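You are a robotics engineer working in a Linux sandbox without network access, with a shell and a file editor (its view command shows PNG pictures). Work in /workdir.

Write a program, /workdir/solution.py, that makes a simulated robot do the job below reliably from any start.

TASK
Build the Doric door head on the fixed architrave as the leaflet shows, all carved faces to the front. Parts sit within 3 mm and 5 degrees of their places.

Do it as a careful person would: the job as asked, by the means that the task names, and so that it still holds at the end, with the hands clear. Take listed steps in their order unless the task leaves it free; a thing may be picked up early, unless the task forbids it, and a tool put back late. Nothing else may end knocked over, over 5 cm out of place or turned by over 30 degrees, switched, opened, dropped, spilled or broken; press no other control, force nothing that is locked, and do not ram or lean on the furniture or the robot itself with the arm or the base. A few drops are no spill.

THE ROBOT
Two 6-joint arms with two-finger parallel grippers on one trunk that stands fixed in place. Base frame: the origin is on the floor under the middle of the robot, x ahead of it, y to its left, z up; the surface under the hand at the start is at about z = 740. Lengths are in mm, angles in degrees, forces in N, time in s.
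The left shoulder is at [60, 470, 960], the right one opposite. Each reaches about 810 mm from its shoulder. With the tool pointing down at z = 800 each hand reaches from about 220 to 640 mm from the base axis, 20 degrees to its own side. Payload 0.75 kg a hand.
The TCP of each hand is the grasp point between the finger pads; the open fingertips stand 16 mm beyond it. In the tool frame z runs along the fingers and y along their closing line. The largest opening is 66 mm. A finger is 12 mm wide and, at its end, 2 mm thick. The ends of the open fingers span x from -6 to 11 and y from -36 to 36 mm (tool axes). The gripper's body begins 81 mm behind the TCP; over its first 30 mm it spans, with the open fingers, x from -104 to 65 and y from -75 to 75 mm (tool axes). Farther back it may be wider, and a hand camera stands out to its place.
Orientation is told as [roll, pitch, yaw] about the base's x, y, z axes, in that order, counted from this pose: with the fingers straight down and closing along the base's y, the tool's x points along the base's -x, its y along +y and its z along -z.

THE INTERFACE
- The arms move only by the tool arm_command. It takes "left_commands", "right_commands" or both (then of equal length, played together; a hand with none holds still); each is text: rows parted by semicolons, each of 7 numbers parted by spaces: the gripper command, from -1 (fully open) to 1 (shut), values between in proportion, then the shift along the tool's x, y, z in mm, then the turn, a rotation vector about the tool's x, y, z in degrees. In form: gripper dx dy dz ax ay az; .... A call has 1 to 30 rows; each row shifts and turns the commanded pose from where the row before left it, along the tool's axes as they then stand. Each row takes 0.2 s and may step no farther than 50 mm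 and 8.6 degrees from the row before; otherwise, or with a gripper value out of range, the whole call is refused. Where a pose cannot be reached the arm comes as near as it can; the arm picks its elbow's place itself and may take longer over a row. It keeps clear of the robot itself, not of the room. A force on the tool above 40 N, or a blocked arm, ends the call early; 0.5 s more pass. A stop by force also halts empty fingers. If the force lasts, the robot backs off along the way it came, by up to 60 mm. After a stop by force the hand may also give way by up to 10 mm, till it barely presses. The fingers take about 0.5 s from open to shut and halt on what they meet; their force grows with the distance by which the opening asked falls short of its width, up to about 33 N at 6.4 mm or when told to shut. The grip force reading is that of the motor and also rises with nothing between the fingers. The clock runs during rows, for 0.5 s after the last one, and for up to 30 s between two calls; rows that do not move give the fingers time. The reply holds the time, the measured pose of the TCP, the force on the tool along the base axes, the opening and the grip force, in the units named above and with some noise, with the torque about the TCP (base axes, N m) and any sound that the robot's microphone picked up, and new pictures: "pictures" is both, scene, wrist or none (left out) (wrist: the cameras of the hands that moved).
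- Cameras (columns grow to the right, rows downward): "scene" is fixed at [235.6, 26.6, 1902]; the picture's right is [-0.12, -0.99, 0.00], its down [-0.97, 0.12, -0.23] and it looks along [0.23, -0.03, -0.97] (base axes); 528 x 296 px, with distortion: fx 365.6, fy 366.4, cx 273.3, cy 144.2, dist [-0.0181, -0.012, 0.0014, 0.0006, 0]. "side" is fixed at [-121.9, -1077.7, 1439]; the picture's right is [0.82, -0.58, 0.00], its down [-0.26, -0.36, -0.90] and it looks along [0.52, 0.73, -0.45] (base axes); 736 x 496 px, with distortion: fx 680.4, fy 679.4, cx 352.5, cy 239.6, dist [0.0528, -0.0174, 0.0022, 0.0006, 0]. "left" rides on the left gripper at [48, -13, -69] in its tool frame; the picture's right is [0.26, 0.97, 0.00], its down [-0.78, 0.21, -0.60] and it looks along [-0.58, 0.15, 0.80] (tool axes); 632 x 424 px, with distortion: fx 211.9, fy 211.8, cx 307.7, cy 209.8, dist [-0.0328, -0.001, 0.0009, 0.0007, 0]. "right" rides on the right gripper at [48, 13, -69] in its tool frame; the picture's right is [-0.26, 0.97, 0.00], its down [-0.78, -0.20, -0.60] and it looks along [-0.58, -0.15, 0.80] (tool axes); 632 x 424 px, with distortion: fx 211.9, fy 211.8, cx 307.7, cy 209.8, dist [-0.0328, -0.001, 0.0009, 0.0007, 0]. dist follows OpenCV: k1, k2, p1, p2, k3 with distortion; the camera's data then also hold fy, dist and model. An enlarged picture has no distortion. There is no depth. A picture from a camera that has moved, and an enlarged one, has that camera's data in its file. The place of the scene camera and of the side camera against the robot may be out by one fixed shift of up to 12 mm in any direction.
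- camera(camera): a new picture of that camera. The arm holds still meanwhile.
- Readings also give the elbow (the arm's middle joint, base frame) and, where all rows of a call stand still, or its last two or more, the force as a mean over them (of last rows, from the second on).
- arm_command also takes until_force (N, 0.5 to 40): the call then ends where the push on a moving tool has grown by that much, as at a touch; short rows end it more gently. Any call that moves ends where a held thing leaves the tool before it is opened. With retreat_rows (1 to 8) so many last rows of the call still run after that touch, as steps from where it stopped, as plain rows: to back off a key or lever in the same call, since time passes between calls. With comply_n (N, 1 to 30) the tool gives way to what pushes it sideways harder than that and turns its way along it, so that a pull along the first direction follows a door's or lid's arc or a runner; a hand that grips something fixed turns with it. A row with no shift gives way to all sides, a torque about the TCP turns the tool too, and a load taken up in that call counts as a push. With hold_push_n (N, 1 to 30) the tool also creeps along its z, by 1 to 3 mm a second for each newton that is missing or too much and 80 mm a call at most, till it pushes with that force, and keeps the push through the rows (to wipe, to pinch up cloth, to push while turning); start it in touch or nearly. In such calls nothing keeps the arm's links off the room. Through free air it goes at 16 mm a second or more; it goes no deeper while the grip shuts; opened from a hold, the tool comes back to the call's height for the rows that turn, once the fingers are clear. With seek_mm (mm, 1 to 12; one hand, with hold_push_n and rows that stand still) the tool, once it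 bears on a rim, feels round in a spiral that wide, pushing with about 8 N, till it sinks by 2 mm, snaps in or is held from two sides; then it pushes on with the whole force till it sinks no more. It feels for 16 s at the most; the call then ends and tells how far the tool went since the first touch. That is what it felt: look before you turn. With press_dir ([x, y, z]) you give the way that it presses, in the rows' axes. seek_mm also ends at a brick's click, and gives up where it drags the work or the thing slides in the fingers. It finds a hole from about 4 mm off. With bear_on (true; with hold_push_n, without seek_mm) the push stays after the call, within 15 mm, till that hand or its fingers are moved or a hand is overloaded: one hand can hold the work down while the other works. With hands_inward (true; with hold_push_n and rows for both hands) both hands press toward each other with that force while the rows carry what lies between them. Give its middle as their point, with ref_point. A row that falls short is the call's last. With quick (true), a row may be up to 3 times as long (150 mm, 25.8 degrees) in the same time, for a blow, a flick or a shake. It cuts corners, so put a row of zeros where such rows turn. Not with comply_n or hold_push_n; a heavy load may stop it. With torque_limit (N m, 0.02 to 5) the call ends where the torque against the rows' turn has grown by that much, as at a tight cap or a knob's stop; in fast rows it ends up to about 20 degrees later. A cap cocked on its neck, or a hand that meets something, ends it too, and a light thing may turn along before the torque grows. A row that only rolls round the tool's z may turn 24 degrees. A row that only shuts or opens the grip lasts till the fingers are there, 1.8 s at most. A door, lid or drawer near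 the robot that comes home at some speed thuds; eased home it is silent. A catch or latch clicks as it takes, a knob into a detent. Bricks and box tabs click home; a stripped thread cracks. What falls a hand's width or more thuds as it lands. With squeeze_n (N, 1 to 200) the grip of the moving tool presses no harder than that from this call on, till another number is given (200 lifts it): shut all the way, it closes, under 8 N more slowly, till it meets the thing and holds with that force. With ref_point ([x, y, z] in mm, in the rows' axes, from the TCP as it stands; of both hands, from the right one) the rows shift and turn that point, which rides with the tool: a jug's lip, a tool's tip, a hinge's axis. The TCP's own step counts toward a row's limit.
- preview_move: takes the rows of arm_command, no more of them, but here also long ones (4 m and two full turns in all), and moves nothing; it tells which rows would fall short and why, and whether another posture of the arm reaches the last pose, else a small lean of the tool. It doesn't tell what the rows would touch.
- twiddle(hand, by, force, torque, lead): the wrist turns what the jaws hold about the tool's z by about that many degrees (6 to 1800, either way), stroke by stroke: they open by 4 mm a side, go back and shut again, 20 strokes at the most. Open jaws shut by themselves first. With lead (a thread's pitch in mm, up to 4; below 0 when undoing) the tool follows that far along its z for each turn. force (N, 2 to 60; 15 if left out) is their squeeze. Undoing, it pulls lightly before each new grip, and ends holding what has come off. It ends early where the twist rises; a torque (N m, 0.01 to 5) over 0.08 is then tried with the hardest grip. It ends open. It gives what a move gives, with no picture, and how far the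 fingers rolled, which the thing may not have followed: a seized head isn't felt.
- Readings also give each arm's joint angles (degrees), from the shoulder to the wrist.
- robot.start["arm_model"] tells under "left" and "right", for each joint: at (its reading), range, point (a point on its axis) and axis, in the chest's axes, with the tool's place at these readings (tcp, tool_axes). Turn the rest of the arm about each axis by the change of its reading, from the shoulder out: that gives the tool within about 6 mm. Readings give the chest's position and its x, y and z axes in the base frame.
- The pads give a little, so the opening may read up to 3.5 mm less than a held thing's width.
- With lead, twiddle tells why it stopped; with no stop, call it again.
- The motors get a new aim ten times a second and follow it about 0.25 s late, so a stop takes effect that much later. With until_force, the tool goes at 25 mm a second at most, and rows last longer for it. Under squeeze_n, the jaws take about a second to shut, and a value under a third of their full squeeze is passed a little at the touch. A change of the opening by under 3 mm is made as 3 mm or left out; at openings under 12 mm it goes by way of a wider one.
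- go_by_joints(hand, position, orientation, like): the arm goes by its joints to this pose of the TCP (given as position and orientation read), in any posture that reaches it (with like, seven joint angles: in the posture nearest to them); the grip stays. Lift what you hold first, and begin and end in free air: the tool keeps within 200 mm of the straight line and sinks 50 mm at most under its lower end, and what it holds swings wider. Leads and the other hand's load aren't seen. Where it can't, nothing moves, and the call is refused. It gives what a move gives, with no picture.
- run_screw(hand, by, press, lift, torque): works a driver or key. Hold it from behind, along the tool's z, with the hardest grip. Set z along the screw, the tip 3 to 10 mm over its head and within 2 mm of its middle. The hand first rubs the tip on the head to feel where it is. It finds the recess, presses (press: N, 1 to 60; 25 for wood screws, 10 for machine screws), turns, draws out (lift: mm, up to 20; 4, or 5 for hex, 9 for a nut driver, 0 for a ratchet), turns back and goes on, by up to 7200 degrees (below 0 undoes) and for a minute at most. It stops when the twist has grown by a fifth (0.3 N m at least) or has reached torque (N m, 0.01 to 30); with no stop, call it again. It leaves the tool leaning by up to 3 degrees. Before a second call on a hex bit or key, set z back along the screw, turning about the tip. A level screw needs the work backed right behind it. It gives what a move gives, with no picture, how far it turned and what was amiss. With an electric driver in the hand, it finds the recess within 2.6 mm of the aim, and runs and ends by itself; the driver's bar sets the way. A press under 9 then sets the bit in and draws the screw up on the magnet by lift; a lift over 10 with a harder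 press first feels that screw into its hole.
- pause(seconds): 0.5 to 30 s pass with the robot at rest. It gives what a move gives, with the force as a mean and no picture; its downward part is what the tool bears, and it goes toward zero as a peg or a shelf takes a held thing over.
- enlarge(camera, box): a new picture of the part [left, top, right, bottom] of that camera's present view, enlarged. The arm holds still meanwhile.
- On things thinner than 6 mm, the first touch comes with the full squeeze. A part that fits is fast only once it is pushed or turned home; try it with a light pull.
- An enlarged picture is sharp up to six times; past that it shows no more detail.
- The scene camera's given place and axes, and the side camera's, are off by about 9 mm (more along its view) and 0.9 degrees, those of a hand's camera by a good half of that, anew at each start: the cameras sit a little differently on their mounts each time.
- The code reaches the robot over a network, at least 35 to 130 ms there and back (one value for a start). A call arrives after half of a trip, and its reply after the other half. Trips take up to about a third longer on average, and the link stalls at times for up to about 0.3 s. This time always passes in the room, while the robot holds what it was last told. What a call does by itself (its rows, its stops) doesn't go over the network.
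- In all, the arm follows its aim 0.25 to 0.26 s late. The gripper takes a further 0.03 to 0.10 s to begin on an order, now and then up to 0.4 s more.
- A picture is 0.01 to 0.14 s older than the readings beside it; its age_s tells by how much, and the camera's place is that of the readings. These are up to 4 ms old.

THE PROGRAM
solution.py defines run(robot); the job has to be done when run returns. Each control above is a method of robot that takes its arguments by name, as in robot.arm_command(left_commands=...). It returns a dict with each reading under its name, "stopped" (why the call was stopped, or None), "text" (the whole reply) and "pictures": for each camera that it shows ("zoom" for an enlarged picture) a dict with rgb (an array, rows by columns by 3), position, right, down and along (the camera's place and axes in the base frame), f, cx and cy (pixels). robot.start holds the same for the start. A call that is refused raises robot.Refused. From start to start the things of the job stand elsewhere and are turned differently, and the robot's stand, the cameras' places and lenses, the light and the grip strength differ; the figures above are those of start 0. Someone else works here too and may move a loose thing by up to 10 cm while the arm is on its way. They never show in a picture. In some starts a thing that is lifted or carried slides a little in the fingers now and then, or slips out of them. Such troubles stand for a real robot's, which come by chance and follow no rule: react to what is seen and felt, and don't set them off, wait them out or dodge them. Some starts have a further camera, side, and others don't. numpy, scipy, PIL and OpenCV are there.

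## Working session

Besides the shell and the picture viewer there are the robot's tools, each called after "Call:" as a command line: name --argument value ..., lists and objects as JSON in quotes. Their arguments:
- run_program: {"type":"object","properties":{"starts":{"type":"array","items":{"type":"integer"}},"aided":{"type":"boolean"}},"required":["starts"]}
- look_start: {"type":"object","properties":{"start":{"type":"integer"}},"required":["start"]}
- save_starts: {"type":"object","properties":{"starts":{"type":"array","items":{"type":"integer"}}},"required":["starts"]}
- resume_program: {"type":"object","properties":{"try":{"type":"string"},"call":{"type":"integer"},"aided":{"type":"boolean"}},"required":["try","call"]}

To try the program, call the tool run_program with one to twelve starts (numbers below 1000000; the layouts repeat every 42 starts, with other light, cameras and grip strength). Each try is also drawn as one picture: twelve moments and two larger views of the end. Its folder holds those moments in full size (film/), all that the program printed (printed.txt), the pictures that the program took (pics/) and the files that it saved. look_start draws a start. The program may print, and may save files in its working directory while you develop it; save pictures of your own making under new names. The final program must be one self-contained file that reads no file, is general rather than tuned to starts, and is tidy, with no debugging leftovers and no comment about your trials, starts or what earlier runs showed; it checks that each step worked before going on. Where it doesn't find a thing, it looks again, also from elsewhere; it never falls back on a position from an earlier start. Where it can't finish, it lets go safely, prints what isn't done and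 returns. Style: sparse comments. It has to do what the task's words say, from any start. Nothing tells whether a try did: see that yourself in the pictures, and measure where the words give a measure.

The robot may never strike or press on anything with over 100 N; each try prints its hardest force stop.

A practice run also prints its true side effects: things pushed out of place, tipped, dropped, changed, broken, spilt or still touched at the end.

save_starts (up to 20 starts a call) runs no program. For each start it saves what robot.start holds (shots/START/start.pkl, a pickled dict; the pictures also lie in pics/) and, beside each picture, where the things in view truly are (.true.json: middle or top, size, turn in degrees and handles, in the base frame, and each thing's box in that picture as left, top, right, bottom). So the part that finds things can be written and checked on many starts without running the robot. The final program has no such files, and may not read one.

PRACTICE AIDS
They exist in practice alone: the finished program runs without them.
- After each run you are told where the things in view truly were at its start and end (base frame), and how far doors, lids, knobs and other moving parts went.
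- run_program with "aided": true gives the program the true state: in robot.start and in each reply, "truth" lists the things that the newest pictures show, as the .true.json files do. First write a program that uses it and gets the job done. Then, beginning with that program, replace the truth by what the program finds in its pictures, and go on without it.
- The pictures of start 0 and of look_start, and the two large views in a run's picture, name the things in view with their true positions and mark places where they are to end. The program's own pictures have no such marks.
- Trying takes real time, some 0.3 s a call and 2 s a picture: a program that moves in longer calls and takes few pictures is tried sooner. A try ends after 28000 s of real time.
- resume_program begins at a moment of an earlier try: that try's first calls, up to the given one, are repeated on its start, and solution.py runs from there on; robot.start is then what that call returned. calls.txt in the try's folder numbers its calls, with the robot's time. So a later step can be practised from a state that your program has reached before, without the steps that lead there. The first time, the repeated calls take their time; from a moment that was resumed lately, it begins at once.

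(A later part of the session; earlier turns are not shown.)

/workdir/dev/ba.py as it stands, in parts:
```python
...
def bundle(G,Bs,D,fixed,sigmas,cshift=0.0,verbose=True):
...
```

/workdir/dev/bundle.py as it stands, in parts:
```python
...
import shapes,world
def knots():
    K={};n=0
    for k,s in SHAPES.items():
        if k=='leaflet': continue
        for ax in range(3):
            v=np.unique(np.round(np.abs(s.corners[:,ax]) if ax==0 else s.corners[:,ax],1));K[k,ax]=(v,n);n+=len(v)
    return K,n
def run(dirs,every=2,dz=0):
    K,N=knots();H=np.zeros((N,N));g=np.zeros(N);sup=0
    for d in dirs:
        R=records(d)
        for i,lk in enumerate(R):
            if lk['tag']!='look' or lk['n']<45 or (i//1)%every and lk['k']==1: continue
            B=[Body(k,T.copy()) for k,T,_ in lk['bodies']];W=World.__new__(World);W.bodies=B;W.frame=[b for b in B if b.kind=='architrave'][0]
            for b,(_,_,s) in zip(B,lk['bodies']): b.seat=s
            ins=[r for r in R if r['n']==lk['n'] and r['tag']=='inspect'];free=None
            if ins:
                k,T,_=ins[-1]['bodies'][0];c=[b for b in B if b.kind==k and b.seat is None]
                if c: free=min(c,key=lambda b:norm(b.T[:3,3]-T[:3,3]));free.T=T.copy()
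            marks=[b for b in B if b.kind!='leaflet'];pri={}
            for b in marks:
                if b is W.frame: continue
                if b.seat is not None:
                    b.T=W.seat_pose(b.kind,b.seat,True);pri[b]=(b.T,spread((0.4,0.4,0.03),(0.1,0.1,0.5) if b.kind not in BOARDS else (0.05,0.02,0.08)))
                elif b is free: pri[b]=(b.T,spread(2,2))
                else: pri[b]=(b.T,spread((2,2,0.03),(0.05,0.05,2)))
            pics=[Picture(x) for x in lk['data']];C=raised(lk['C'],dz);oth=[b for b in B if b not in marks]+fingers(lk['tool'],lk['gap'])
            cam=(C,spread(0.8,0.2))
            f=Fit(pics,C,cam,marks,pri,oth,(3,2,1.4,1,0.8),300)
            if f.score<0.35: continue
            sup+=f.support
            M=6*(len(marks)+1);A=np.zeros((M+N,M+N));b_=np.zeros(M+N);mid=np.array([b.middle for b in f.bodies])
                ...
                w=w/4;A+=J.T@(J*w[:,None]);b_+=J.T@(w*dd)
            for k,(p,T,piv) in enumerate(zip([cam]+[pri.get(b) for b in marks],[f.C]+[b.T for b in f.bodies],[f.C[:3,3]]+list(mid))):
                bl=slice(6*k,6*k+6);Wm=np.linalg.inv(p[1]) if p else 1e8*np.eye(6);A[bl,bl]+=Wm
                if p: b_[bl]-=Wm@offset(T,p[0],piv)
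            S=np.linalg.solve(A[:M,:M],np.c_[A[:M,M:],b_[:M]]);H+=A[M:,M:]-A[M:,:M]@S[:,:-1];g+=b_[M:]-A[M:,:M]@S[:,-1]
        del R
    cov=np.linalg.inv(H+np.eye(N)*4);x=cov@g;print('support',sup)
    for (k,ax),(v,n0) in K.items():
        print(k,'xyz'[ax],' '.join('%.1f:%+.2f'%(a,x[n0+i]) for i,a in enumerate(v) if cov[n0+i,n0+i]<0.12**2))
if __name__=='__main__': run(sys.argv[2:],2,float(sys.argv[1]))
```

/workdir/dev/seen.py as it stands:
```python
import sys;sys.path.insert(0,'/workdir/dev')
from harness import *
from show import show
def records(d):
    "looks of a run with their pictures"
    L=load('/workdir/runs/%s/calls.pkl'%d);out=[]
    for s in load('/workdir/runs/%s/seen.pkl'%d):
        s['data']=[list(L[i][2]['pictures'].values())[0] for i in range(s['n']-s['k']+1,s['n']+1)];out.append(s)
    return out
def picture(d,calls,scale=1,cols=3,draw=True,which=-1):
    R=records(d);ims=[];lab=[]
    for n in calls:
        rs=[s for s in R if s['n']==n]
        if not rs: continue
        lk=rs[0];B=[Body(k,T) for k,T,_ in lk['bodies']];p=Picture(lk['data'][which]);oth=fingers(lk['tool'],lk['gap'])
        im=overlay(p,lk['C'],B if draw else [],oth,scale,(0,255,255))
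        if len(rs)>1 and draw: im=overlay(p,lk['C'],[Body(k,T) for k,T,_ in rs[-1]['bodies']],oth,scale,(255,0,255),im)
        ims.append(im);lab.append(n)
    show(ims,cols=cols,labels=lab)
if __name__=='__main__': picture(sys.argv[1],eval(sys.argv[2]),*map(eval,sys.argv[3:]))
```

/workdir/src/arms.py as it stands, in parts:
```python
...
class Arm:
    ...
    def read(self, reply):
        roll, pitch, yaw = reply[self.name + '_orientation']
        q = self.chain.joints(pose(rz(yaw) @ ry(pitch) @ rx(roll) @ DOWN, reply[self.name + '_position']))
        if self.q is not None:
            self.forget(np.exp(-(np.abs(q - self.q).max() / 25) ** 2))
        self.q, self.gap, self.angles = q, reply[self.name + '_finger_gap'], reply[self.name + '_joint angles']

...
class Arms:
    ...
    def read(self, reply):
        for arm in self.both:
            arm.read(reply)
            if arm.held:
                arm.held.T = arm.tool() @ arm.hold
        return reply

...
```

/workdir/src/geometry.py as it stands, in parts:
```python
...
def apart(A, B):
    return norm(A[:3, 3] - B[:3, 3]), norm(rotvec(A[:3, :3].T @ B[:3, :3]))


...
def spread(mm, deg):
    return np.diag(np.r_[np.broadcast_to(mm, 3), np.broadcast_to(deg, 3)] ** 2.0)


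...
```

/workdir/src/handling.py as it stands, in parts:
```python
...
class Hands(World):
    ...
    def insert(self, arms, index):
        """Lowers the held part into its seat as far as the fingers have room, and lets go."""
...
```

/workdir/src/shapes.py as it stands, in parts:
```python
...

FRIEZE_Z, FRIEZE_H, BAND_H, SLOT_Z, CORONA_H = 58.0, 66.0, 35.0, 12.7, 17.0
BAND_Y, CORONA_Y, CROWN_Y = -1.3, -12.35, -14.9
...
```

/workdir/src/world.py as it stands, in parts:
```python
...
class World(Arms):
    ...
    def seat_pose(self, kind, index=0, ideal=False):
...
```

View /workdir/v/a.png

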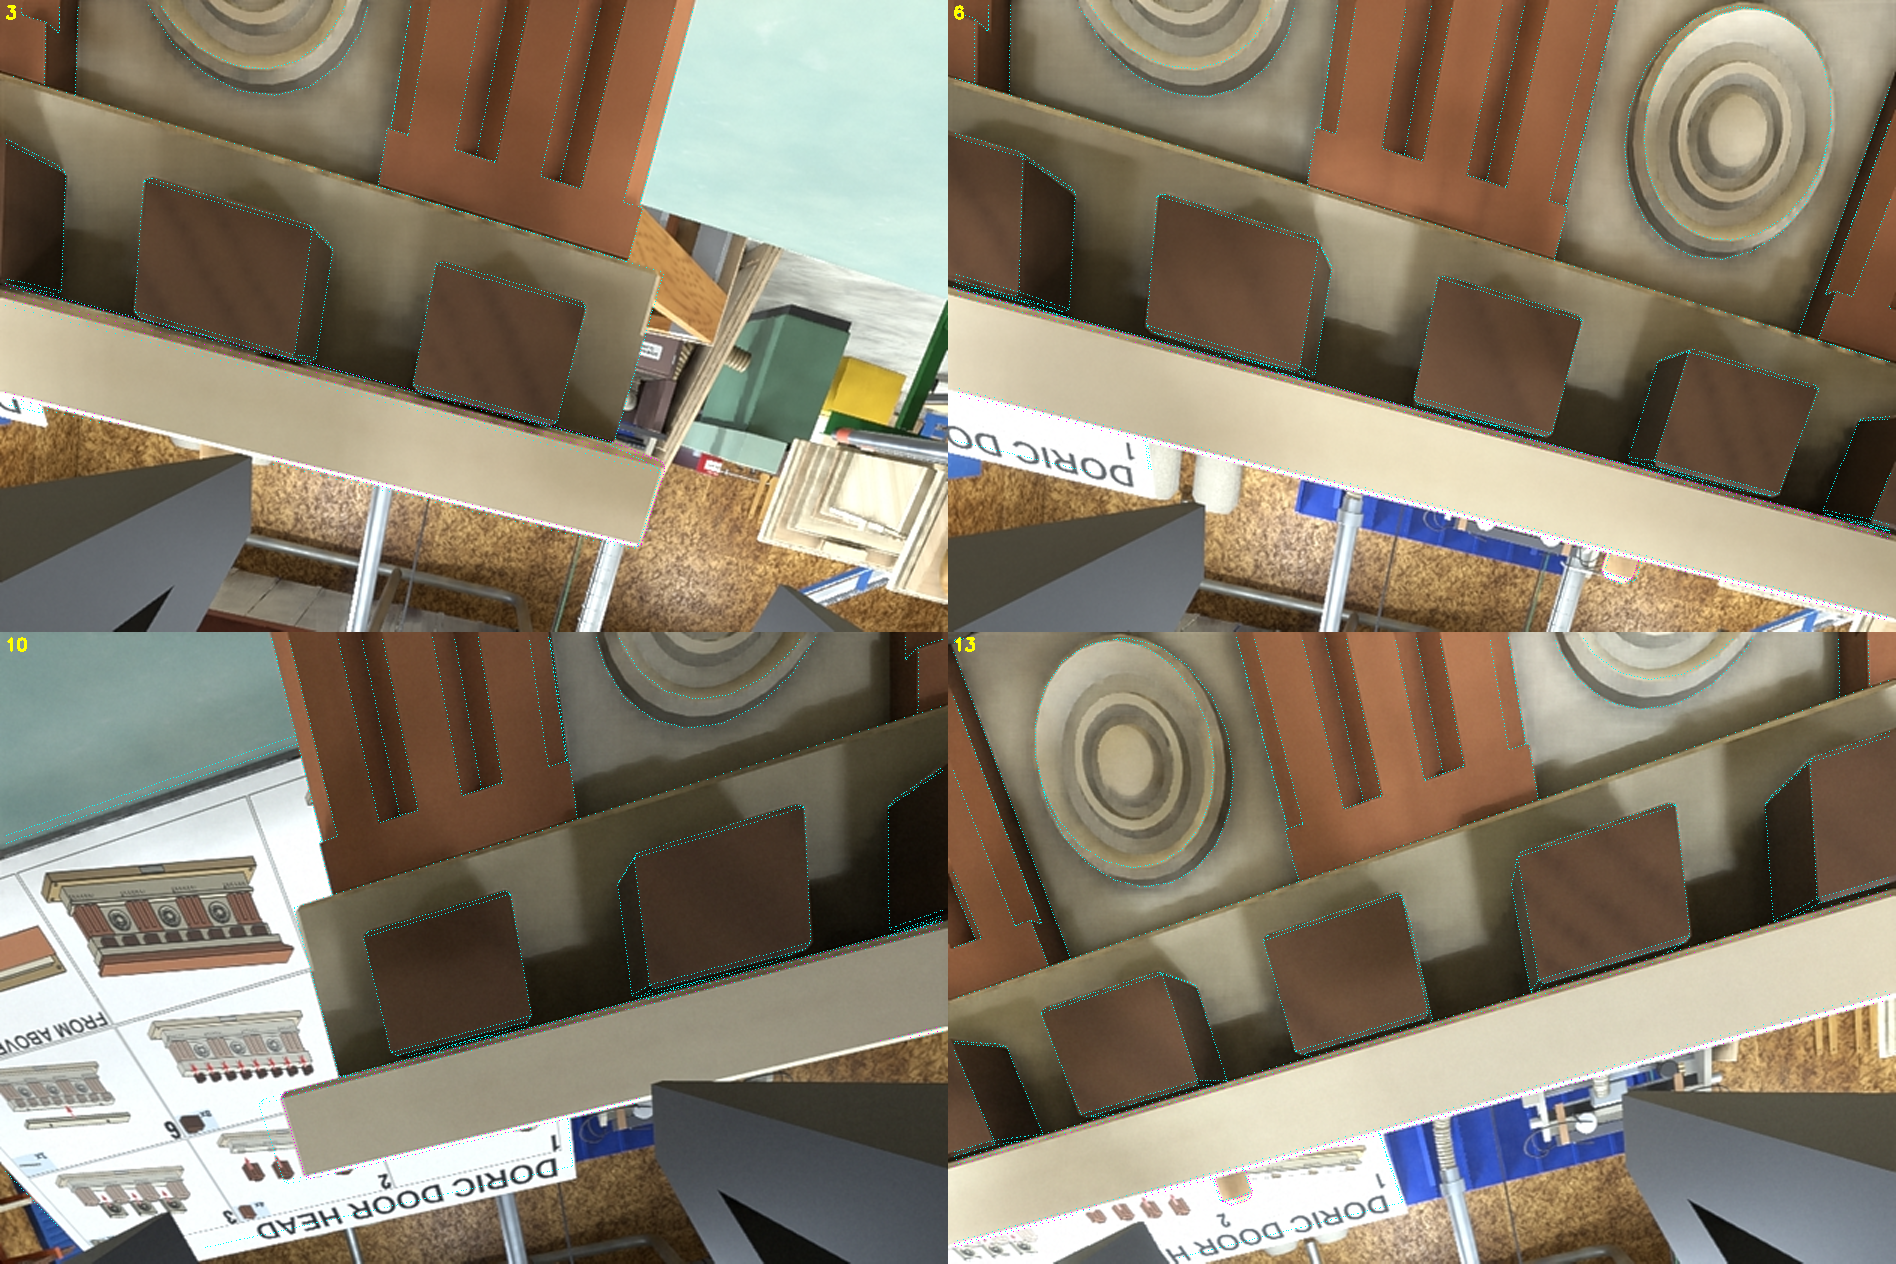

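```bash
cd /workdir; python - <<'E'
import sys;sys.path.insert(0,'dev');from sub import *
sub('shapes.py',("58.0, 66.0, 35.0, 12.7, 17.0","58.0, 66.0, 35.5, 13.0, 18.0"))
s=open('dev/bundle.py').read()
s=s.replace("""            marks=[b""","""            for b in B:
                if b.kind in('corona','crown') and b.seat is None and apart(b.T,W.seat_pose(b.kind))[0]<12 and lk['held'] is None: b.seat=0
            marks=[b""").replace("lk['n']<45 or (i//1)%every and lk['k']==1","lk['n']<FROM.get(d,0)").replace("def knots","FROM={'020_start3':730,'020_start4':780,'020_start2':730}\ndef knots")
s=s.replace("spread((0.4,0.4,0.03),(0.1,0.1,0.5) if b.kind not in BOARDS else (0.05,0.02,0.08))","spread((0.6,0.6,0.03),(0.1,2 if b.kind=='dentil' else 0.1,0.5) if b.kind not in BOARDS else (0.02,0.05,0.12))").replace("cov[n0+i,n0+i]<0.12**2","cov[n0+i,n0+i]<0.2**2")
open('dev/bundle.py','w').write(s)
E
python dev/bundle.py 0 021_start4 020_start3 020_start4 020_start2 | grep -v "^panel"
```

```text
support 41705.67302117477
architrave x 199.0:+0.42 203.4:-0.08 204.0:+0.06 224.4:+0.20 225.0:-0.32
architrave y -40.3:+0.03 -39.7:-0.26 -25.3:-0.03 -24.7:-0.12 -20.0:-0.27 39.4:+0.09 40.0:-0.12
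architrave z 0.0:-0.25 16.9:-0.33 17.5:+0.05 51.3:-0.28 57.4:-0.34 58.0:+0.04
triglyph x 4.6:-0.09 8.7:-0.03 12.8:+0.11 19.6:-0.06 21.9:+0.08 26.0:-0.01
triglyph y -20.0:-0.18 -15.9:-0.17 -4.2:-0.16 4.2:-0.23 20.0:-0.21
triglyph z 0.0:-0.01 56.0:-0.04
band x 19.1:-0.10 30.9:+0.08 69.1:-0.19 169.1:-0.22 180.9:-0.16 205.0:-0.36
band y -21.0:+0.18 -11.0:+0.14 21.0:+0.19
band z 0.0:+0.40 13.0:+0.16 35.5:+0.12
dentil x 4.6:-0.20 5.2:-0.22 7.5:-0.09 8.6:+0.01 13.2:+0.00 14.0:+0.03
dentil y -17.8:+0.09 -17.0:-0.03 -0.8:+0.03 -0.2:-0.06 0.0:+0.12 8.9:-0.18 9.7:+0.11
dentil z 0.0:-0.39 0.8:-0.48 21.5:-0.12 22.3:-0.07
corona x 211.7:-0.25 212.5:-0.24
corona y -29.0:+0.13 -28.2:-0.13 -8.0:+0.54 0.0:+0.27 28.2:-0.09 29.0:-0.41
corona z 0.0:+0.33 0.8:+0.52 17.2:+0.28 18.0:+0.28 25.5:-0.08 27.0:+0.04
crown x 
crown y 
crown z 25.8:-0.07
```

```bash
cd /workdir; ls; wc -l src/*.py dev/*; cat src/geometry.py src/shapes.py
```

```text
dev
mont.py
ortho.py
pics
runs
shots
solution.py
src
start0
v
      189 src/arms.py
      143 src/geometry.py
      275 src/handling.py
      172 src/job.py
        7 src/notes.py
      131 src/overhead.py
      208 src/planning.py
      203 src/shapes.py
      211 src/vision.py
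      204 src/world.py
        0 dev/__pycache__
       63 dev/ba.py
    13378 dev/ba0.pkl
    13402 dev/ba1.pkl
    13423 dev/ba2.pkl
       19 dev/brief.sh
       61 dev/bundle.py
       50 dev/dims.py
        8 dev/draw.py
       41 dev/harness.py
      120 dev/kin.py
       11 dev/offline.py
       64 dev/rig.py
       20 dev/seen.py
       14 dev/show.py
       17 dev/small.py
       25 dev/spy.py
        8 dev/sub.py
        7 dev/surveys.py
       26 dev/under.py
      359 dev/vis.py
    42859 total
from itertools import product

import cv2
import numpy as np
from scipy.spatial import ConvexHull, cKDTree

RAD = np.pi / 180
DOWN = np.diag([-1.0, 1.0, -1.0])
UP = np.array([0.0, 0.0, 1.0])
TABLE_Z = 740.0


# ---------------------------------------------------------------- poses (4 x 4, mm and degrees)

def vec(*a):
    return np.array(a, float)


def norm(v, axis=-1):
    return np.linalg.norm(v, axis=axis)


def unit(v):
    return v / norm(v)[..., None]


def rot(v):
    return cv2.Rodrigues(np.asarray(v, float) * RAD)[0]


def rotvec(R):
    v = vec(R[2, 1] - R[1, 2], R[0, 2] - R[2, 0], R[1, 0] - R[0, 1]) / 2
    sin, cos = norm(v), (np.trace(R) - 1) / 2
    if cos < -0.999:
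        return cv2.Rodrigues(np.ascontiguousarray(R))[0].ravel() / RAD
    return v * np.arctan2(sin, cos) / RAD / max(sin, 1e-12)


def rx(deg):
    return rot((deg, 0, 0))


def ry(deg):
    return rot((0, deg, 0))


def rz(deg):
    return rot((0, 0, deg))


def pose(R=None, p=(0, 0, 0)):
    T = np.eye(4)
    if R is not None:
        T[:3, :3] = R
    T[:3, 3] = p
    return T


def at(x=0.0, y=0.0, z=0.0):
    return pose(None, (x, y, z))


def inv(T):
    return pose(T[:3, :3].T, -T[:3, :3].T @ T[:3, 3])


def apply(T, P):
    if T.ndim > 2:
        return P @ T[:, :3, :3].transpose(0, 2, 1) + T[:, None, :3, 3]
    return P @ T[:3, :3].T + T[:3, 3]


def raised(T, by):
    return at(z=by) @ T


def apart(A, B):
    return norm(A[:3, 3] - B[:3, 3]), norm(rotvec(A[:3, :3].T @ B[:3, :3]))


def blend(A, B, s):
    return pose(A[:3, :3] @ rot(s * rotvec(A[:3, :3].T @ B[:3, :3])), (1 - s) * A[:3, 3] + s * B[:3, 3])


def nudge(T, d, about):
    """T shifted by d[:3] and turned by d[3:] about a point."""
    R = rot(d[3:])
    return pose(R @ T[:3, :3], about + R @ (T[:3, 3] - about) + d[:3])


def offset(T, T0, about):
    """The nudge that takes T0 to T."""
    D = T @ inv(T0)
    return np.r_[apply(D, about) - about, rotvec(D[:3, :3])]


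def spread(mm, deg):
    return np.diag(np.r_[np.broadcast_to(mm, 3), np.broadcast_to(deg, 3)] ** 2.0)


class Chain:
    """An arm's joints: azimuth, shoulder, elbow, forearm roll, wrist pitch, wrist roll."""
    UPPER, FORE, HAND, CRANK = 305.94, 300.0, 199.7, 11.31
    LOW = vec(-115, -90, 24, -150, 14, -165)
    HIGH = vec(115, 66, 160, 150, 118, 165)
    FLANGE = np.array([[0, 0, 1.0], [0, 1, 0], [-1, 0, 0]])

    def __init__(self, shoulder):
        self.shoulder = shoulder

    def frames(self, q):
        R1 = rz(q[0])
        elbow = self.shoulder + R1 @ ry(q[1] + self.CRANK)[:, 2] * self.UPPER
        R3 = R1 @ ry(q[1] + q[2] - 90)
        wrist = elbow + R3[:, 0] * self.FORE
        R4 = R3 @ rx(q[3])
        R5 = R4 @ ry(q[4])
        T = pose(R5 @ rx(q[5]) @ self.FLANGE, wrist + R5[:, 0] * self.HAND)
        axes = np.array([UP, R1[:, 1], R1[:, 1], R3[:, 0], R4[:, 1], R5[:, 0]])
        return T, np.array([self.shoulder, self.shoulder, elbow, wrist, wrist, wrist]), axes

    def tool(self, q):
        return self.frames(q)[0]

    def jacobian(self, q, about):
        _, points, axes = self.frames(q)
        return np.vstack([np.cross(axes, about - points).T * RAD, axes.T])

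    def joints(self, T):
        """The angles for one tool pose or for an array of them; out of reach, the arm is straight."""
        x, y, z = np.moveaxis(T[..., :3, 3] - T[..., :3, 2] * self.HAND - self.shoulder, -1, 0)
        azimuth = np.arctan2(y, x)
        bend = np.arccos(np.clip((x * x + y * y + z * z - self.UPPER ** 2 - self.FORE ** 2) / (2 * self.UPPER * self.FORE), -1, 1))
        lean = np.arctan2(np.hypot(x, y), z) - np.arctan2(self.FORE * np.sin(bend), self.UPPER + self.FORE * np.cos(bend))
        out = np.stack([np.cos(azimuth), np.sin(azimuth), 0 * x], -1)
        along = out * np.sin(lean + bend)[..., None] + UP * np.cos(lean + bend)[..., None]
        across = np.cross(UP, out)
        M = np.stack([along, across, np.cross(along, across)], -2) @ T[..., :3, :3] @ self.FLANGE.T
        return np.stack([azimuth, lean - self.CRANK * RAD, bend + self.CRANK * RAD, np.arctan2(M[..., 1, 0], -M[..., 2, 0]),
                         np.arccos(np.clip(M[..., 0, 0], -1, 1)), np.arctan2(M[..., 0, 1], M[..., 0, 2])], -1) / RAD

    def allows(self, q, slack=0.0):
        return ((q > self.LOW - slack) & (q < self.HIGH + slack)).all(-1)
from geometry import *


# ---------------------------------------------------------------- part models (x across, front towards -y, z up)

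TABLE, CREAM, TAN, BRICK, WALNUT, PAPER, ROBOT, UNKNOWN = range(8)
REDNESS = vec(0.0, 0.18, 0.28, 0.5, 0.41, 0.15, 0.0, 0.0)


def inset(poly, by):
    d = unit(np.roll(poly, -1, 0) - poly)
    n = np.c_[-d[:, 1], d[:, 0]]
    n *= np.sign((n * (poly.mean(0) - poly)).sum())
    m = np.roll(n, 1, 0)
    return poly + by * (n + m) / (1 + (n * m).sum(1))[:, None]


def prism(poly, z0, z1, top=0.0, foot=0.0):
    poly = np.array(poly, float)
    rings = [(poly, z0 + foot), (poly, z1 - top)] + [(inset(poly, c), z) for c, z in ((foot, z0), (top, z1)) if c]
    return np.vstack([np.c_[ring, np.full(len(ring), z)] for ring, z in rings])


def box(x0, x1, y0, y1, z0, z1, top=0.0, foot=0.0):
    return prism([(x0, y0), (x1, y0), (x1, y1), (x0, y1)], z0, z1, top, foot)


def circle(x, y, r, n=12):
    a = np.arange(n) * 2 * np.pi / n
    return np.c_[x + r * np.cos(a), y + r * np.sin(a)]


def hull2(points):
    return cv2.convexHull(np.round(points).astype('i4'))


class Shape:
    """A union of convex pieces, with points along its creases."""

    def __init__(self, *groups, edges=True):
        self.pieces = [np.array(v, float) for _, pieces in groups for v in pieces]
        self.stuff = [stuff for stuff, pieces in groups for _ in pieces]
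        hulls = [ConvexHull(v) for v in self.pieces]
        self.planes = [h.equations[np.unique(h.equations.round(4), axis=0, return_index=True)[1]].astype('f4')
                       for h in hulls]
        self.corners = np.vstack(self.pieces)
        self.lo, self.hi = self.corners.min(0), self.corners.max(0)
        self.middle = (self.lo + self.hi) / 2
        if edges:
            self.trace(hulls)

    def depth(self, P):
        return np.min([(P @ p[:, :3].T + p[:, 3]).max(-1) for p in self.planes], 0)

    def trace(self, hulls):
        rows = []
        for h in hulls:
            for f, k in product(range(len(h.simplices)), range(3)):
                n1, n2 = h.equations[f, :3], h.equations[h.neighbors[f, k], :3]
                if h.neighbors[f, k] > f and n1 @ n2 < 0.9999:
                    a, b = h.points[np.delete(h.simplices[f], k)]
                    length = norm(b - a)
                    s = np.arange(int(length / (0.6 if length < 100 else 1.5)) + 1)
                    rows.append(np.c_[a + np.outer((s + 0.5) / len(s), b - a),
                                      np.tile([*unit(b - a), *n1, *n2, length / len(s)], (len(s), 1)),
                                      (s * 0.618034 + 0.37 * len(rows)) % 1])
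        e = np.vstack(rows)
        u, v = e[:, 6:9], np.cross(e[:, 3:6], e[:, 6:9])
        solid = sum((self.depth(e[:, :3] + 0.1 * (np.cos(w) * u + np.sin(w) * v)) < 0).astype(int)
                    for w in (np.arange(24) + 0.5) * np.pi / 12)
        smooth = (u * e[:, 9:12]).sum(1) > 0.82
        keep = np.where(smooth, solid <= 12, (np.abs(solid - 12) > 1) & (solid < 23))
        self.P, self.tangent, self.face1, self.face2 = np.split(e[keep, :12], 4, 1)
        self.share, self.lot, self.smooth = e[keep, 12], e[keep, 13], smooth[keep]

    def cast(self, origin, rays, reach, stuff):
        """Shortens `reach` along each ray to its first hit, noting what was hit."""
        with np.errstate(divide='ignore', invalid='ignore'):
            a, b = (self.lo - origin) / rays, (self.hi - origin) / rays
            near, far = np.minimum(a, b).max(1), np.maximum(a, b).min(1)
            some = np.flatnonzero((near <= far) & (far > 0) & (near < reach))
            if not len(some):
                return
            d, best, what = rays[some].astype('f4').T, reach[some], stuff[some]
            for p, m in zip(self.planes, self.stuff):
                slope = p[:, :3] @ d
                t = -(p[:, :3] @ origin + p[:, 3] + 0.02).astype('f4')[:, None] / slope
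                near = np.where(slope < 0, t, -1e9).max(0)
                hit = (near < np.where(slope >= 0, t, 1e9).min(0)) & (near > 0) & (near < best)
                best[hit], what[hit] = near[hit], m
            reach[some], stuff[some] = best, what


FRIEZE_Z, FRIEZE_H, BAND_H, SLOT_Z, CORONA_H = 58.0, 66.0, 35.5, 13.0, 18.0
BAND_Y, CORONA_Y, CROWN_Y = -1.3, -12.35, -14.9
TENONS = (-171.0, -57.0, 57.0, 171.0)
SLOTS = tuple(50.0 * (i - 3.5) for i in range(8))


def tenon(x, z):
    return box(x - 12, x + 12, -6, 6, z, z + 12, 1.5)


def pins(x, y, z):
    return [prism(circle(s * x, y, 4), z, z + 9, 1.5) for s in (-1, 1)]


def architrave():
    regulae = [box(x - 26, x + 26, -23, -20, 48.8, 51.3) for x in TENONS]
    return Shape((TAN, [box(-225, 225, -40.3, 40, 0, 17.5, 0.6)] + [tenon(x, FRIEZE_Z) for x in TENONS]),
                 (CREAM, [box(-199, 199, -20, 20, 17.5, 51.3), box(-204, 204, -25.3, 20, 51.3, FRIEZE_Z, 0.6)] + regulae))


def triglyph():
    h = FRIEZE_H
    bars = [prism([(a, -15.9), (a + 4.1, -20), (b - 4.1, -20), (b, -15.9)], 0, 56)
            for a, b in ((-26, -8.7), (-8.7, 8.7), (8.7, 26))]
    return Shape((BRICK, [box(-26, 26, 4.25, 20, 0, h), box(-19.65, 19.65, -4.25, 4.25, 0, h),
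                          box(-26, 26, -15.9, -4.25, 0, h), box(-26, 26, -20, -15.9, 56, h), tenon(0, h)] + bars))


def panel():
    rosette = np.vstack([np.insert(circle(0, 32.5, r, 20), 1, y, 1) for r, y in ((22.4, -11), (19.8, -15.9))])
    tongues = [box(a, b, -3.95, 3.95, 0, 65, 0.8, 0.8) for a, b in ((-36.9, -29), (29, 36.9))]
    return Shape((CREAM, [box(-30.55, 30.55, -11, 17.1, 0, 65, 0.8, 0.8), rosette] + tongues))


def band():
    pieces = [box(-205, 205, -11, 21, 0, BAND_H), box(-205, 205, -21, -11, 0, SLOT_Z)]
    for a, b in zip((None,) + SLOTS, SLOTS + (None,)):
        left = [(-205, -11), (-205, -21)] if a is None else [(a + 9.05, -11), (a + 5.9, -21)]
        right = [(205, -21), (205, -11)] if b is None else [(b - 5.9, -21), (b - 9.05, -11)]
        pieces.append(prism(left + right, SLOT_Z, BAND_H))
    return Shape((CREAM, pieces), (TAN, pins(150, 3, BAND_H)))


def dentil():
    tail = prism([(-5.2, -1), (5.2, -1), (8.55, 9.7), (-8.55, 9.7)], 0, 22.3, 0.8, 0.8)
    return Shape((WALNUT, [box(-14, 14, -17.8, 0, 0, 22.3, 0.8, 0.8), tail]))


def corona():
    return Shape((CREAM, [box(-212.5, 212.5, -29, 29, 0, CORONA_H, 0.8, 0.8)]), (TAN, pins(120, -4, CORONA_H)))


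def crown():
    rings = [np.array([(x, y, z) for x in (e - 226.5, 226.5 - e) for y in (e - 28.65, 28.65)])
             for z, e in ((0, 14), (4.5, 13.5), (8.5, 10.7), (12, 7), (15.5, 3.3), (19, 0.7), (22, 0), (25.8, 0))]
    return Shape((BRICK, [np.vstack(rings[:2]), np.vstack(rings[1:3]), np.vstack(rings[2:])]))


def leaflet():
    strips = [[(x, 19.1 * k + t - 95, 31.75 * k) for x in (-210, 210) for k in (i, i + 1) for t in (0, 4)] for i in range(8)]
    return Shape((PAPER, strips + [box(-210, 210, -95, 95, 0, 3)]))


SHAPES = {make.__name__: make() for make in (architrave, triglyph, panel, band, dentil, corona, crown, leaflet)}


class Body:
    def __init__(self, kind, T=None, shape=None):
        self.kind, self.T, self.shape = kind, T, shape or SHAPES[kind]
        self.seat, self.facing = None, 0.0

    @property
    def middle(self):
        return apply(self.T, self.shape.middle)

    @property
    def perched(self):
        return apply(self.T, self.shape.corners)[:, 2].min() > TABLE_Z + 10

    def moved(self, T):
        return Body(self.kind, T, self.shape)


def cast(bodies, origin, rays):
    reach, stuff = np.full(len(rays), 5000.0), np.full(len(rays), UNKNOWN)
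    down = rays[:, 2] < -0.05
    t = (TABLE_Z - origin[2]) / rays[down, 2]
    x, y, _ = (origin + rays[down] * t[:, None]).T
    reach[down] = t + 40
    stuff[down] = np.where((x > 200) & (x < 950) & (np.abs(y) < 570), TABLE, UNKNOWN)
    for b in bodies:
        R = b.T[:3, :3]
        b.shape.cast((origin - b.T[:3, 3]) @ R, rays @ R, reach, stuff)
    return reach, stuff


def finger(s):
    blade = [(x, s * y, z) for x in (-5, 11) for y, z in ((-1, 18), (4, 18))]
    waist = [(x, s * y, -31) for x in (-26, 22) for y in (2, 20)]
    root = [(x, s * y, z) for x in (-30, 31) for y in (4, 29) for z in (-40, -56)]
    slide = box(-20, 22, min(4 * s, 29 * s), max(4 * s, 29 * s), -75, -50)
    return Shape((ROBOT, [blade + waist, waist + root, slide]), edges=False)


FINGERS = {s: finger(s) for s in (-1, 1)}


def fingers(tool, opening):
    return [Body('finger', tool @ at(y=s * opening / 2), shape) for s, shape in FINGERS.items()]
Body.__getstate__ = lambda b: {k: v for k, v in b.__dict__.items() if k != 'shape'}  #Dwc: dev/__pycache__: Is a directory
```

```bash
cd /workdir; cat src/vision.py
```

```text
from shapes import *


# ---------------------------------------------------------------- fitting the models to edges in pictures

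def sample(image, where):
    where = where.astype('f4')
    return cv2.remap(image, where[..., 0], where[..., 1], cv2.INTER_LINEAR, borderMode=cv2.BORDER_REPLICATE)


def camera_pose(data):
    u, _, v = np.linalg.svd(np.array([data['right'], data['down'], data['along']]).T)
    return pose(u @ v, data['position'])


class Picture:
    def __init__(self, data):
        self.rgb, self.given = data['rgb'], camera_pose(data)
        self.size = np.array(self.rgb.shape[1::-1])
        self.f, self.c = vec(data['f'], data.get('fy', data['f'])), vec(data['cx'], data['cy'])
        self.dist = np.zeros(5) if data.get('dist') is None else np.array(data['dist'], float)
        self.tone = cv2.GaussianBlur(np.sqrt(self.rgb.astype('f4') + 6), (0, 0), 0.8)
        self.gx, self.gy = (cv2.Scharr(self.tone, -1, a, b, scale=1 / 32) for a, b in ((1, 0), (0, 1)))
        self.red = 2 * np.log(self.tone[..., 0] / self.tone[..., 1])
        self.grain = max(0.025, float(np.median(norm(self.gx[::3, ::3]))))

    def project(self, Q):
        x, y = (Q[:, :2] / np.maximum(Q[:, 2:], 1.0)).T
        k1, k2, p1, p2, k3 = self.dist
        r = np.minimum(x * x + y * y, 1.3 * norm(self.c / self.f) ** 2)
        g = 1 + r * (k1 + r * (k2 + r * k3))
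        return np.c_[x * g + 2 * p1 * x * y + p2 * (r + 2 * x * x), y * g + p1 * (r + 2 * y * y) + 2 * p2 * x * y] * self.f + self.c

    def inside(self, uv, border=3):
        return ((uv > border) & (uv < self.size - 1 - border)).all(1)


class Outline:
    """The edge points of some bodies that a picture should show."""

    def __init__(self, pic, C, bodies, others, spacing=4.0, most=400):
        self.pic, eye, parts = pic, C[:3, 3], []
        for k, b in enumerate(bodies):
            s, M = b.shape, inv(C) @ b.T
            Q = apply(M, s.P)
            uv = pic.project(Q)
            step = norm(pic.project(Q + s.tangent @ M[:3, :3].T) - uv)
            view = s.P - inv(M)[:3, 3]
            rim = (view * s.face1).sum(1) * (view * s.face2).sum(1) < 0
            ok = (Q[:, 2] > 8) & pic.inside(uv) & (rim | ~s.smooth) & (step * Q[:, 2] > 0.15 * pic.f[0])
            share = step * s.share
            i = np.flatnonzero(ok & (s.lot < share / max(spacing, share[ok].sum() / (2.5 * most))))
            parts.append((np.full(len(i), k), s.P[i], s.tangent[i], apply(b.T, s.P[i]), s.tangent[i] @ b.T[:3, :3].T))
        who, P, tangent, X, t = (np.concatenate(c) for c in zip(*parts))
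        rays, everything = unit(X - eye), list(bodies) + list(others)
        ok = cast(everything, eye, rays)[0] > norm(X - eye) - 0.4
        aside = unit(np.cross(t[ok], rays[ok])) * 2.5 / pic.f[0]
        sides = cast(everything, eye, np.vstack([rays[ok] - aside, rays[ok] + aside]))[1].reshape(2, -1)
        clear = (sides != ROBOT).all(0)
        ok[ok], sides = clear, sides[:, clear]
        self.who, self.P, self.tangent = who[ok], P[ok], tangent[ok]
        self.known, self.step = (sides != UNKNOWN).all(0), REDNESS[sides[1]] - REDNESS[sides[0]]
        self.place(C, bodies)

    def place(self, C, bodies):
        T = (inv(C) @ np.array([b.T for b in bodies]))[self.who]
        self.Q = np.einsum('nij,nj->ni', T[:, :3, :3], self.P) + T[:, :3, 3]
        self.uv = self.pic.project(self.Q)
        t = self.pic.project(self.Q + 0.1 * np.einsum('nij,nj->ni', T[:, :3, :3], self.tangent)) - self.uv
        self.normal = np.c_[t[:, 1], -t[:, 0]] / (norm(t)[:, None] + 1e-12)

    def search(self, reach):
        """The best few picture edges across each point, and how well they suit it."""
        pic, n = self.pic, self.normal
        s = np.arange(-reach - 2, reach + 3)
        line = self.uv[:, None] + s[None, :, None] * n[:, None]
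        t = 1.5 * np.c_[-n[:, 1], n[:, 0]][:, None]
        gx, gy = (sum(sample(g, line + k * t) for k in (-1, 0, 1)) / 3 for g in (pic.gx, pic.gy))
        nx, ny = n[:, 0, None, None], n[:, 1, None, None]
        across, along, red = norm(gx * nx + gy * ny), norm(gy * nx - gx * ny), sample(pic.red, line)
        a, m, b = across[:, 1:-3], across[:, 2:-2], across[:, 3:-1]
        peak = (m >= a) & (m > b) & (m > 2 * along[:, 2:-2]) & (m > 2 * pic.grain)
        miss = (red[:, 4:] - red[:, :-4] - self.step[:, None]) / (0.11 + 0.3 * np.abs(self.step[:, None]))
        suits = np.where(self.known[:, None], 0.15 + 0.85 * np.exp(-0.5 * miss ** 2), 0.6)
        worth = peak * suits * m / (m + 5 * pic.grain)
        where = s[2:-2] + peak * 0.5 * (a - b) / np.minimum(a - 2 * m + b, -1e-9)
        top = np.argsort(-worth, 1)[:, :4]
        self.worth = np.take_along_axis(worth, top, 1)
        self.found = self.uv[:, None] + np.take_along_axis(where, top, 1)[..., None] * n[:, None]
        # parallel model edges close by compete for the same picture edge
        j = cKDTree(self.uv).query(self.uv, list(range(1, min(len(n), 12) + 1)))[1]
        to = self.uv[j] - self.uv[:, None]
        off = (to * n[:, None]).sum(2)
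        beside = (np.abs((n[j] * n[:, None]).sum(2)) > 0.985) & (norm(to) < 20)
        self.rivals = np.c_[np.where(beside & (off < -0.5), off, -99).max(1), np.where(beside & (off > 0.5), off, 99).min(1)]

    def match(self, sigma):
        """Each point's distance to its edge and that match's weight."""
        d = ((self.found - self.uv[:, None]) * self.normal[:, None]).sum(2)
        near = np.exp(-0.5 * (d / sigma) ** 2)
        rivals = np.exp(-0.5 * ((d[..., None] - self.rivals[:, None]) / sigma) ** 2).sum(2)
        p = self.worth * near
        own = p * near / (near + rivals + 1e-12)
        self.fit = p.max(1)
        return (own * d).sum(1) / (own.sum(1) + 1e-9), own.sum(1) / (p.sum(1) + 0.15)

    def pull(self):
        """Pixels along the normal per mm of motion, in the camera's axes."""
        n = self.normal * self.pic.f / self.Q[:, 2:]
        return np.c_[n, -(n * self.Q[:, :2]).sum(1) / self.Q[:, 2]]


class Fit:
    """Fits a camera's pose and those of some bodies to pictures taken from one place.

    `camera` and the values of `priors` are an expected pose and its covariance; bodies without one stay put.
    """

    def __init__(self, pics, C, camera, bodies, priors, others=(), sigmas=(2.5, 1.6, 1.0, 0.8), most=400):
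        self.C, self.bodies = C, [b.moved(b.T) for b in bodies]
        for turn, sigma in enumerate(sigmas):
            if turn in (0, len(sigmas) // 2):
                self.outlines = [Outline(p, self.C, self.bodies, others, 4.0, most) for p in pics]
                self.outlines = [o for o in self.outlines if len(o.who)]
            for o in self.outlines:
                o.search(int(2.5 * sigma + 2))
            for _ in range(4):
                self.improve(sigma, camera, [priors.get(b) for b in bodies])
        count, hits = np.zeros(len(bodies)), np.zeros(len(bodies))
        for o in self.outlines:
            o.match(0.9)
            count += np.bincount(o.who, minlength=len(bodies))
            hits += np.bincount(o.who, o.fit, len(bodies))
        self.score, self.support = hits.sum() / max(count.sum(), 1), hits.sum() - 0.2 * count.sum()
        self.T, self.count = {b: c.T for b, c in zip(bodies, self.bodies)}, dict(zip(bodies, count))
        self.scores = dict(zip(bodies, hits / np.maximum(count, 1)))

    def improve(self, sigma, camera, priors):
        free = [k for k, prior in enumerate(priors) if prior]
        poses = [self.C] + [self.bodies[k].T for k in free]
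        middles = np.array([b.middle for b in self.bodies])
        pivots = [self.C[:3, 3]] + [middles[k] for k in free]
        H, g = np.zeros((6 * len(poses),) * 2), np.zeros(6 * len(poses))
        for o in self.outlines:
            d, w = o.match(sigma)
            pull, X = o.pull() @ self.C[:3, :3].T, apply(self.C, o.Q)
            own = np.c_[pull, np.cross(X - middles[o.who], pull) * RAD]
            J = np.hstack([-np.c_[pull, np.cross(X - pivots[0], pull) * RAD]] + [own * (o.who == k)[:, None] for k in free])
            w = w / (2 * max(sigma, 1.0)) ** 2
            H += J.T @ (J * w[:, None])
            g += J.T @ (w * d)
        for i, (expected, cov) in enumerate([camera or (self.C, 1e-12 * np.eye(6))] + [priors[k] for k in free]):
            block, W = slice(6 * i, 6 * i + 6), np.linalg.inv(cov)
            H[block, block] += W
            g[block] -= W @ offset(poses[i], expected, pivots[i])
        self.cov = np.linalg.inv(H)
        poses = [nudge(T, d, about) for T, d, about in zip(poses, 1.2 * (self.cov @ g).reshape(-1, 6), pivots)]
        self.C = poses[0]
        for k, T in zip(free, poses[1:]):
            self.bodies[k].T = T
        for o in self.outlines:
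            o.place(self.C, self.bodies)


def edge_maps(pic, blur, small):
    """Per edge direction: how much of an edge, and of a step in redness, lies near each pixel."""
    xx, xy, yy = ((a * b).sum(2) for a, b in ((pic.gx, pic.gx), (pic.gx, pic.gy), (pic.gy, pic.gy)))
    red_x, red_y = (cv2.Sobel(pic.red, -1, a, b, scale=1 / 8) for a, b in ((1, 0), (0, 1)))
    maps = []
    for w in np.arange(8, dtype='f4') * np.float32(np.pi / 8):
        c, s = np.cos(w), np.sin(w)
        power = np.maximum(c * c * xx + 2 * c * s * xy + s * s * yy, 0)
        facing = np.square(np.square(power / (xx + yy + 1e-9)))
        both = np.dstack([facing * power / (power + (6 * pic.grain) ** 2), facing * (c * red_x + s * red_y)])
        both = cv2.resize(both, None, fx=1 / small, fy=1 / small, interpolation=cv2.INTER_AREA)
        edge, step = cv2.split(cv2.GaussianBlur(both, (0, 0), blur / small) * blur)
        maps.append(np.dstack([edge - cv2.blur(edge, (int(8 * blur / small) | 1,) * 2), np.clip(2.5 * step, -0.6, 0.6)]))
    return np.array(maps)


def rough_poses(pic, C, bodies, others, reach, rolls, backs, blur=3.0, keep=4):
    """Camera poses, panned by up to `reach` pixels, from which the bodies would look as pictured."""
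    o = Outline(pic, C, bodies, others, 5.0, 120)
    if len(o.who) < 12:
        return []
    small = 2
    maps = edge_maps(pic, blur, small)
    some = np.random.default_rng(0).permutation(len(o.who))[:450]
    angle = np.round(np.arctan2(o.normal[some, 1], o.normal[some, 0]) / np.pi * 8).astype(int) % 16
    step = (o.step * o.known)[some] * np.where(angle < 8, 1, -1)
    Q, uv = o.Q[some], o.uv[some]
    z = unit(np.median(Q, 0))
    x = unit(np.cross([0, 1, 0], z))
    axes = np.array([x, np.cross(z, x), z])
    slopes = [(pic.project(Q @ rot(0.1 * a).T) - uv) * 10 for a in axes] + [pic.project(Q + z) - uv]
    g = np.arange(-int(reach / blur), int(reach / blur) + 1) * blur / pic.f[0] / RAD
    pans = np.array([p for p in product(g, g) if np.hypot(*p) <= 1.05 * g[-1]])
    panned = (pans[:, :1, None] * slopes[0] + pans[:, 1:, None] * slopes[1]).astype('f4') / small
    h, w = maps.shape[1:3]
    found = []
    for roll, back in product(rolls, backs):
        u, v = (panned + ((uv + roll * slopes[2] + back * slopes[3] + 0.5) / small).astype('f4')).astype('i4').transpose(2, 0, 1)
        seen = (u >= 0) & (u < w) & (v >= 0) & (v < h)
        got = maps.reshape(-1, 2)[np.where(seen, (angle % 8 * h + v) * w + u, 0)]
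        score = ((got[..., 0] + 3 * got[..., 1] * step) * seen).mean(1)
        found += [(score[i], *pans[i], roll, back) for i in np.argsort(-score)[:40]]
    best = []
    for f in np.array(sorted(found, reverse=True)):
        if len(best) < keep and all(norm(f[1:3] - other[1:3]) * RAD * pic.f[0] > 2.2 * blur for other in best):
            best.append(f)
    return [C @ inv(pose(rot(f[1:4] @ axes), f[4] * z)) for f in best]
```

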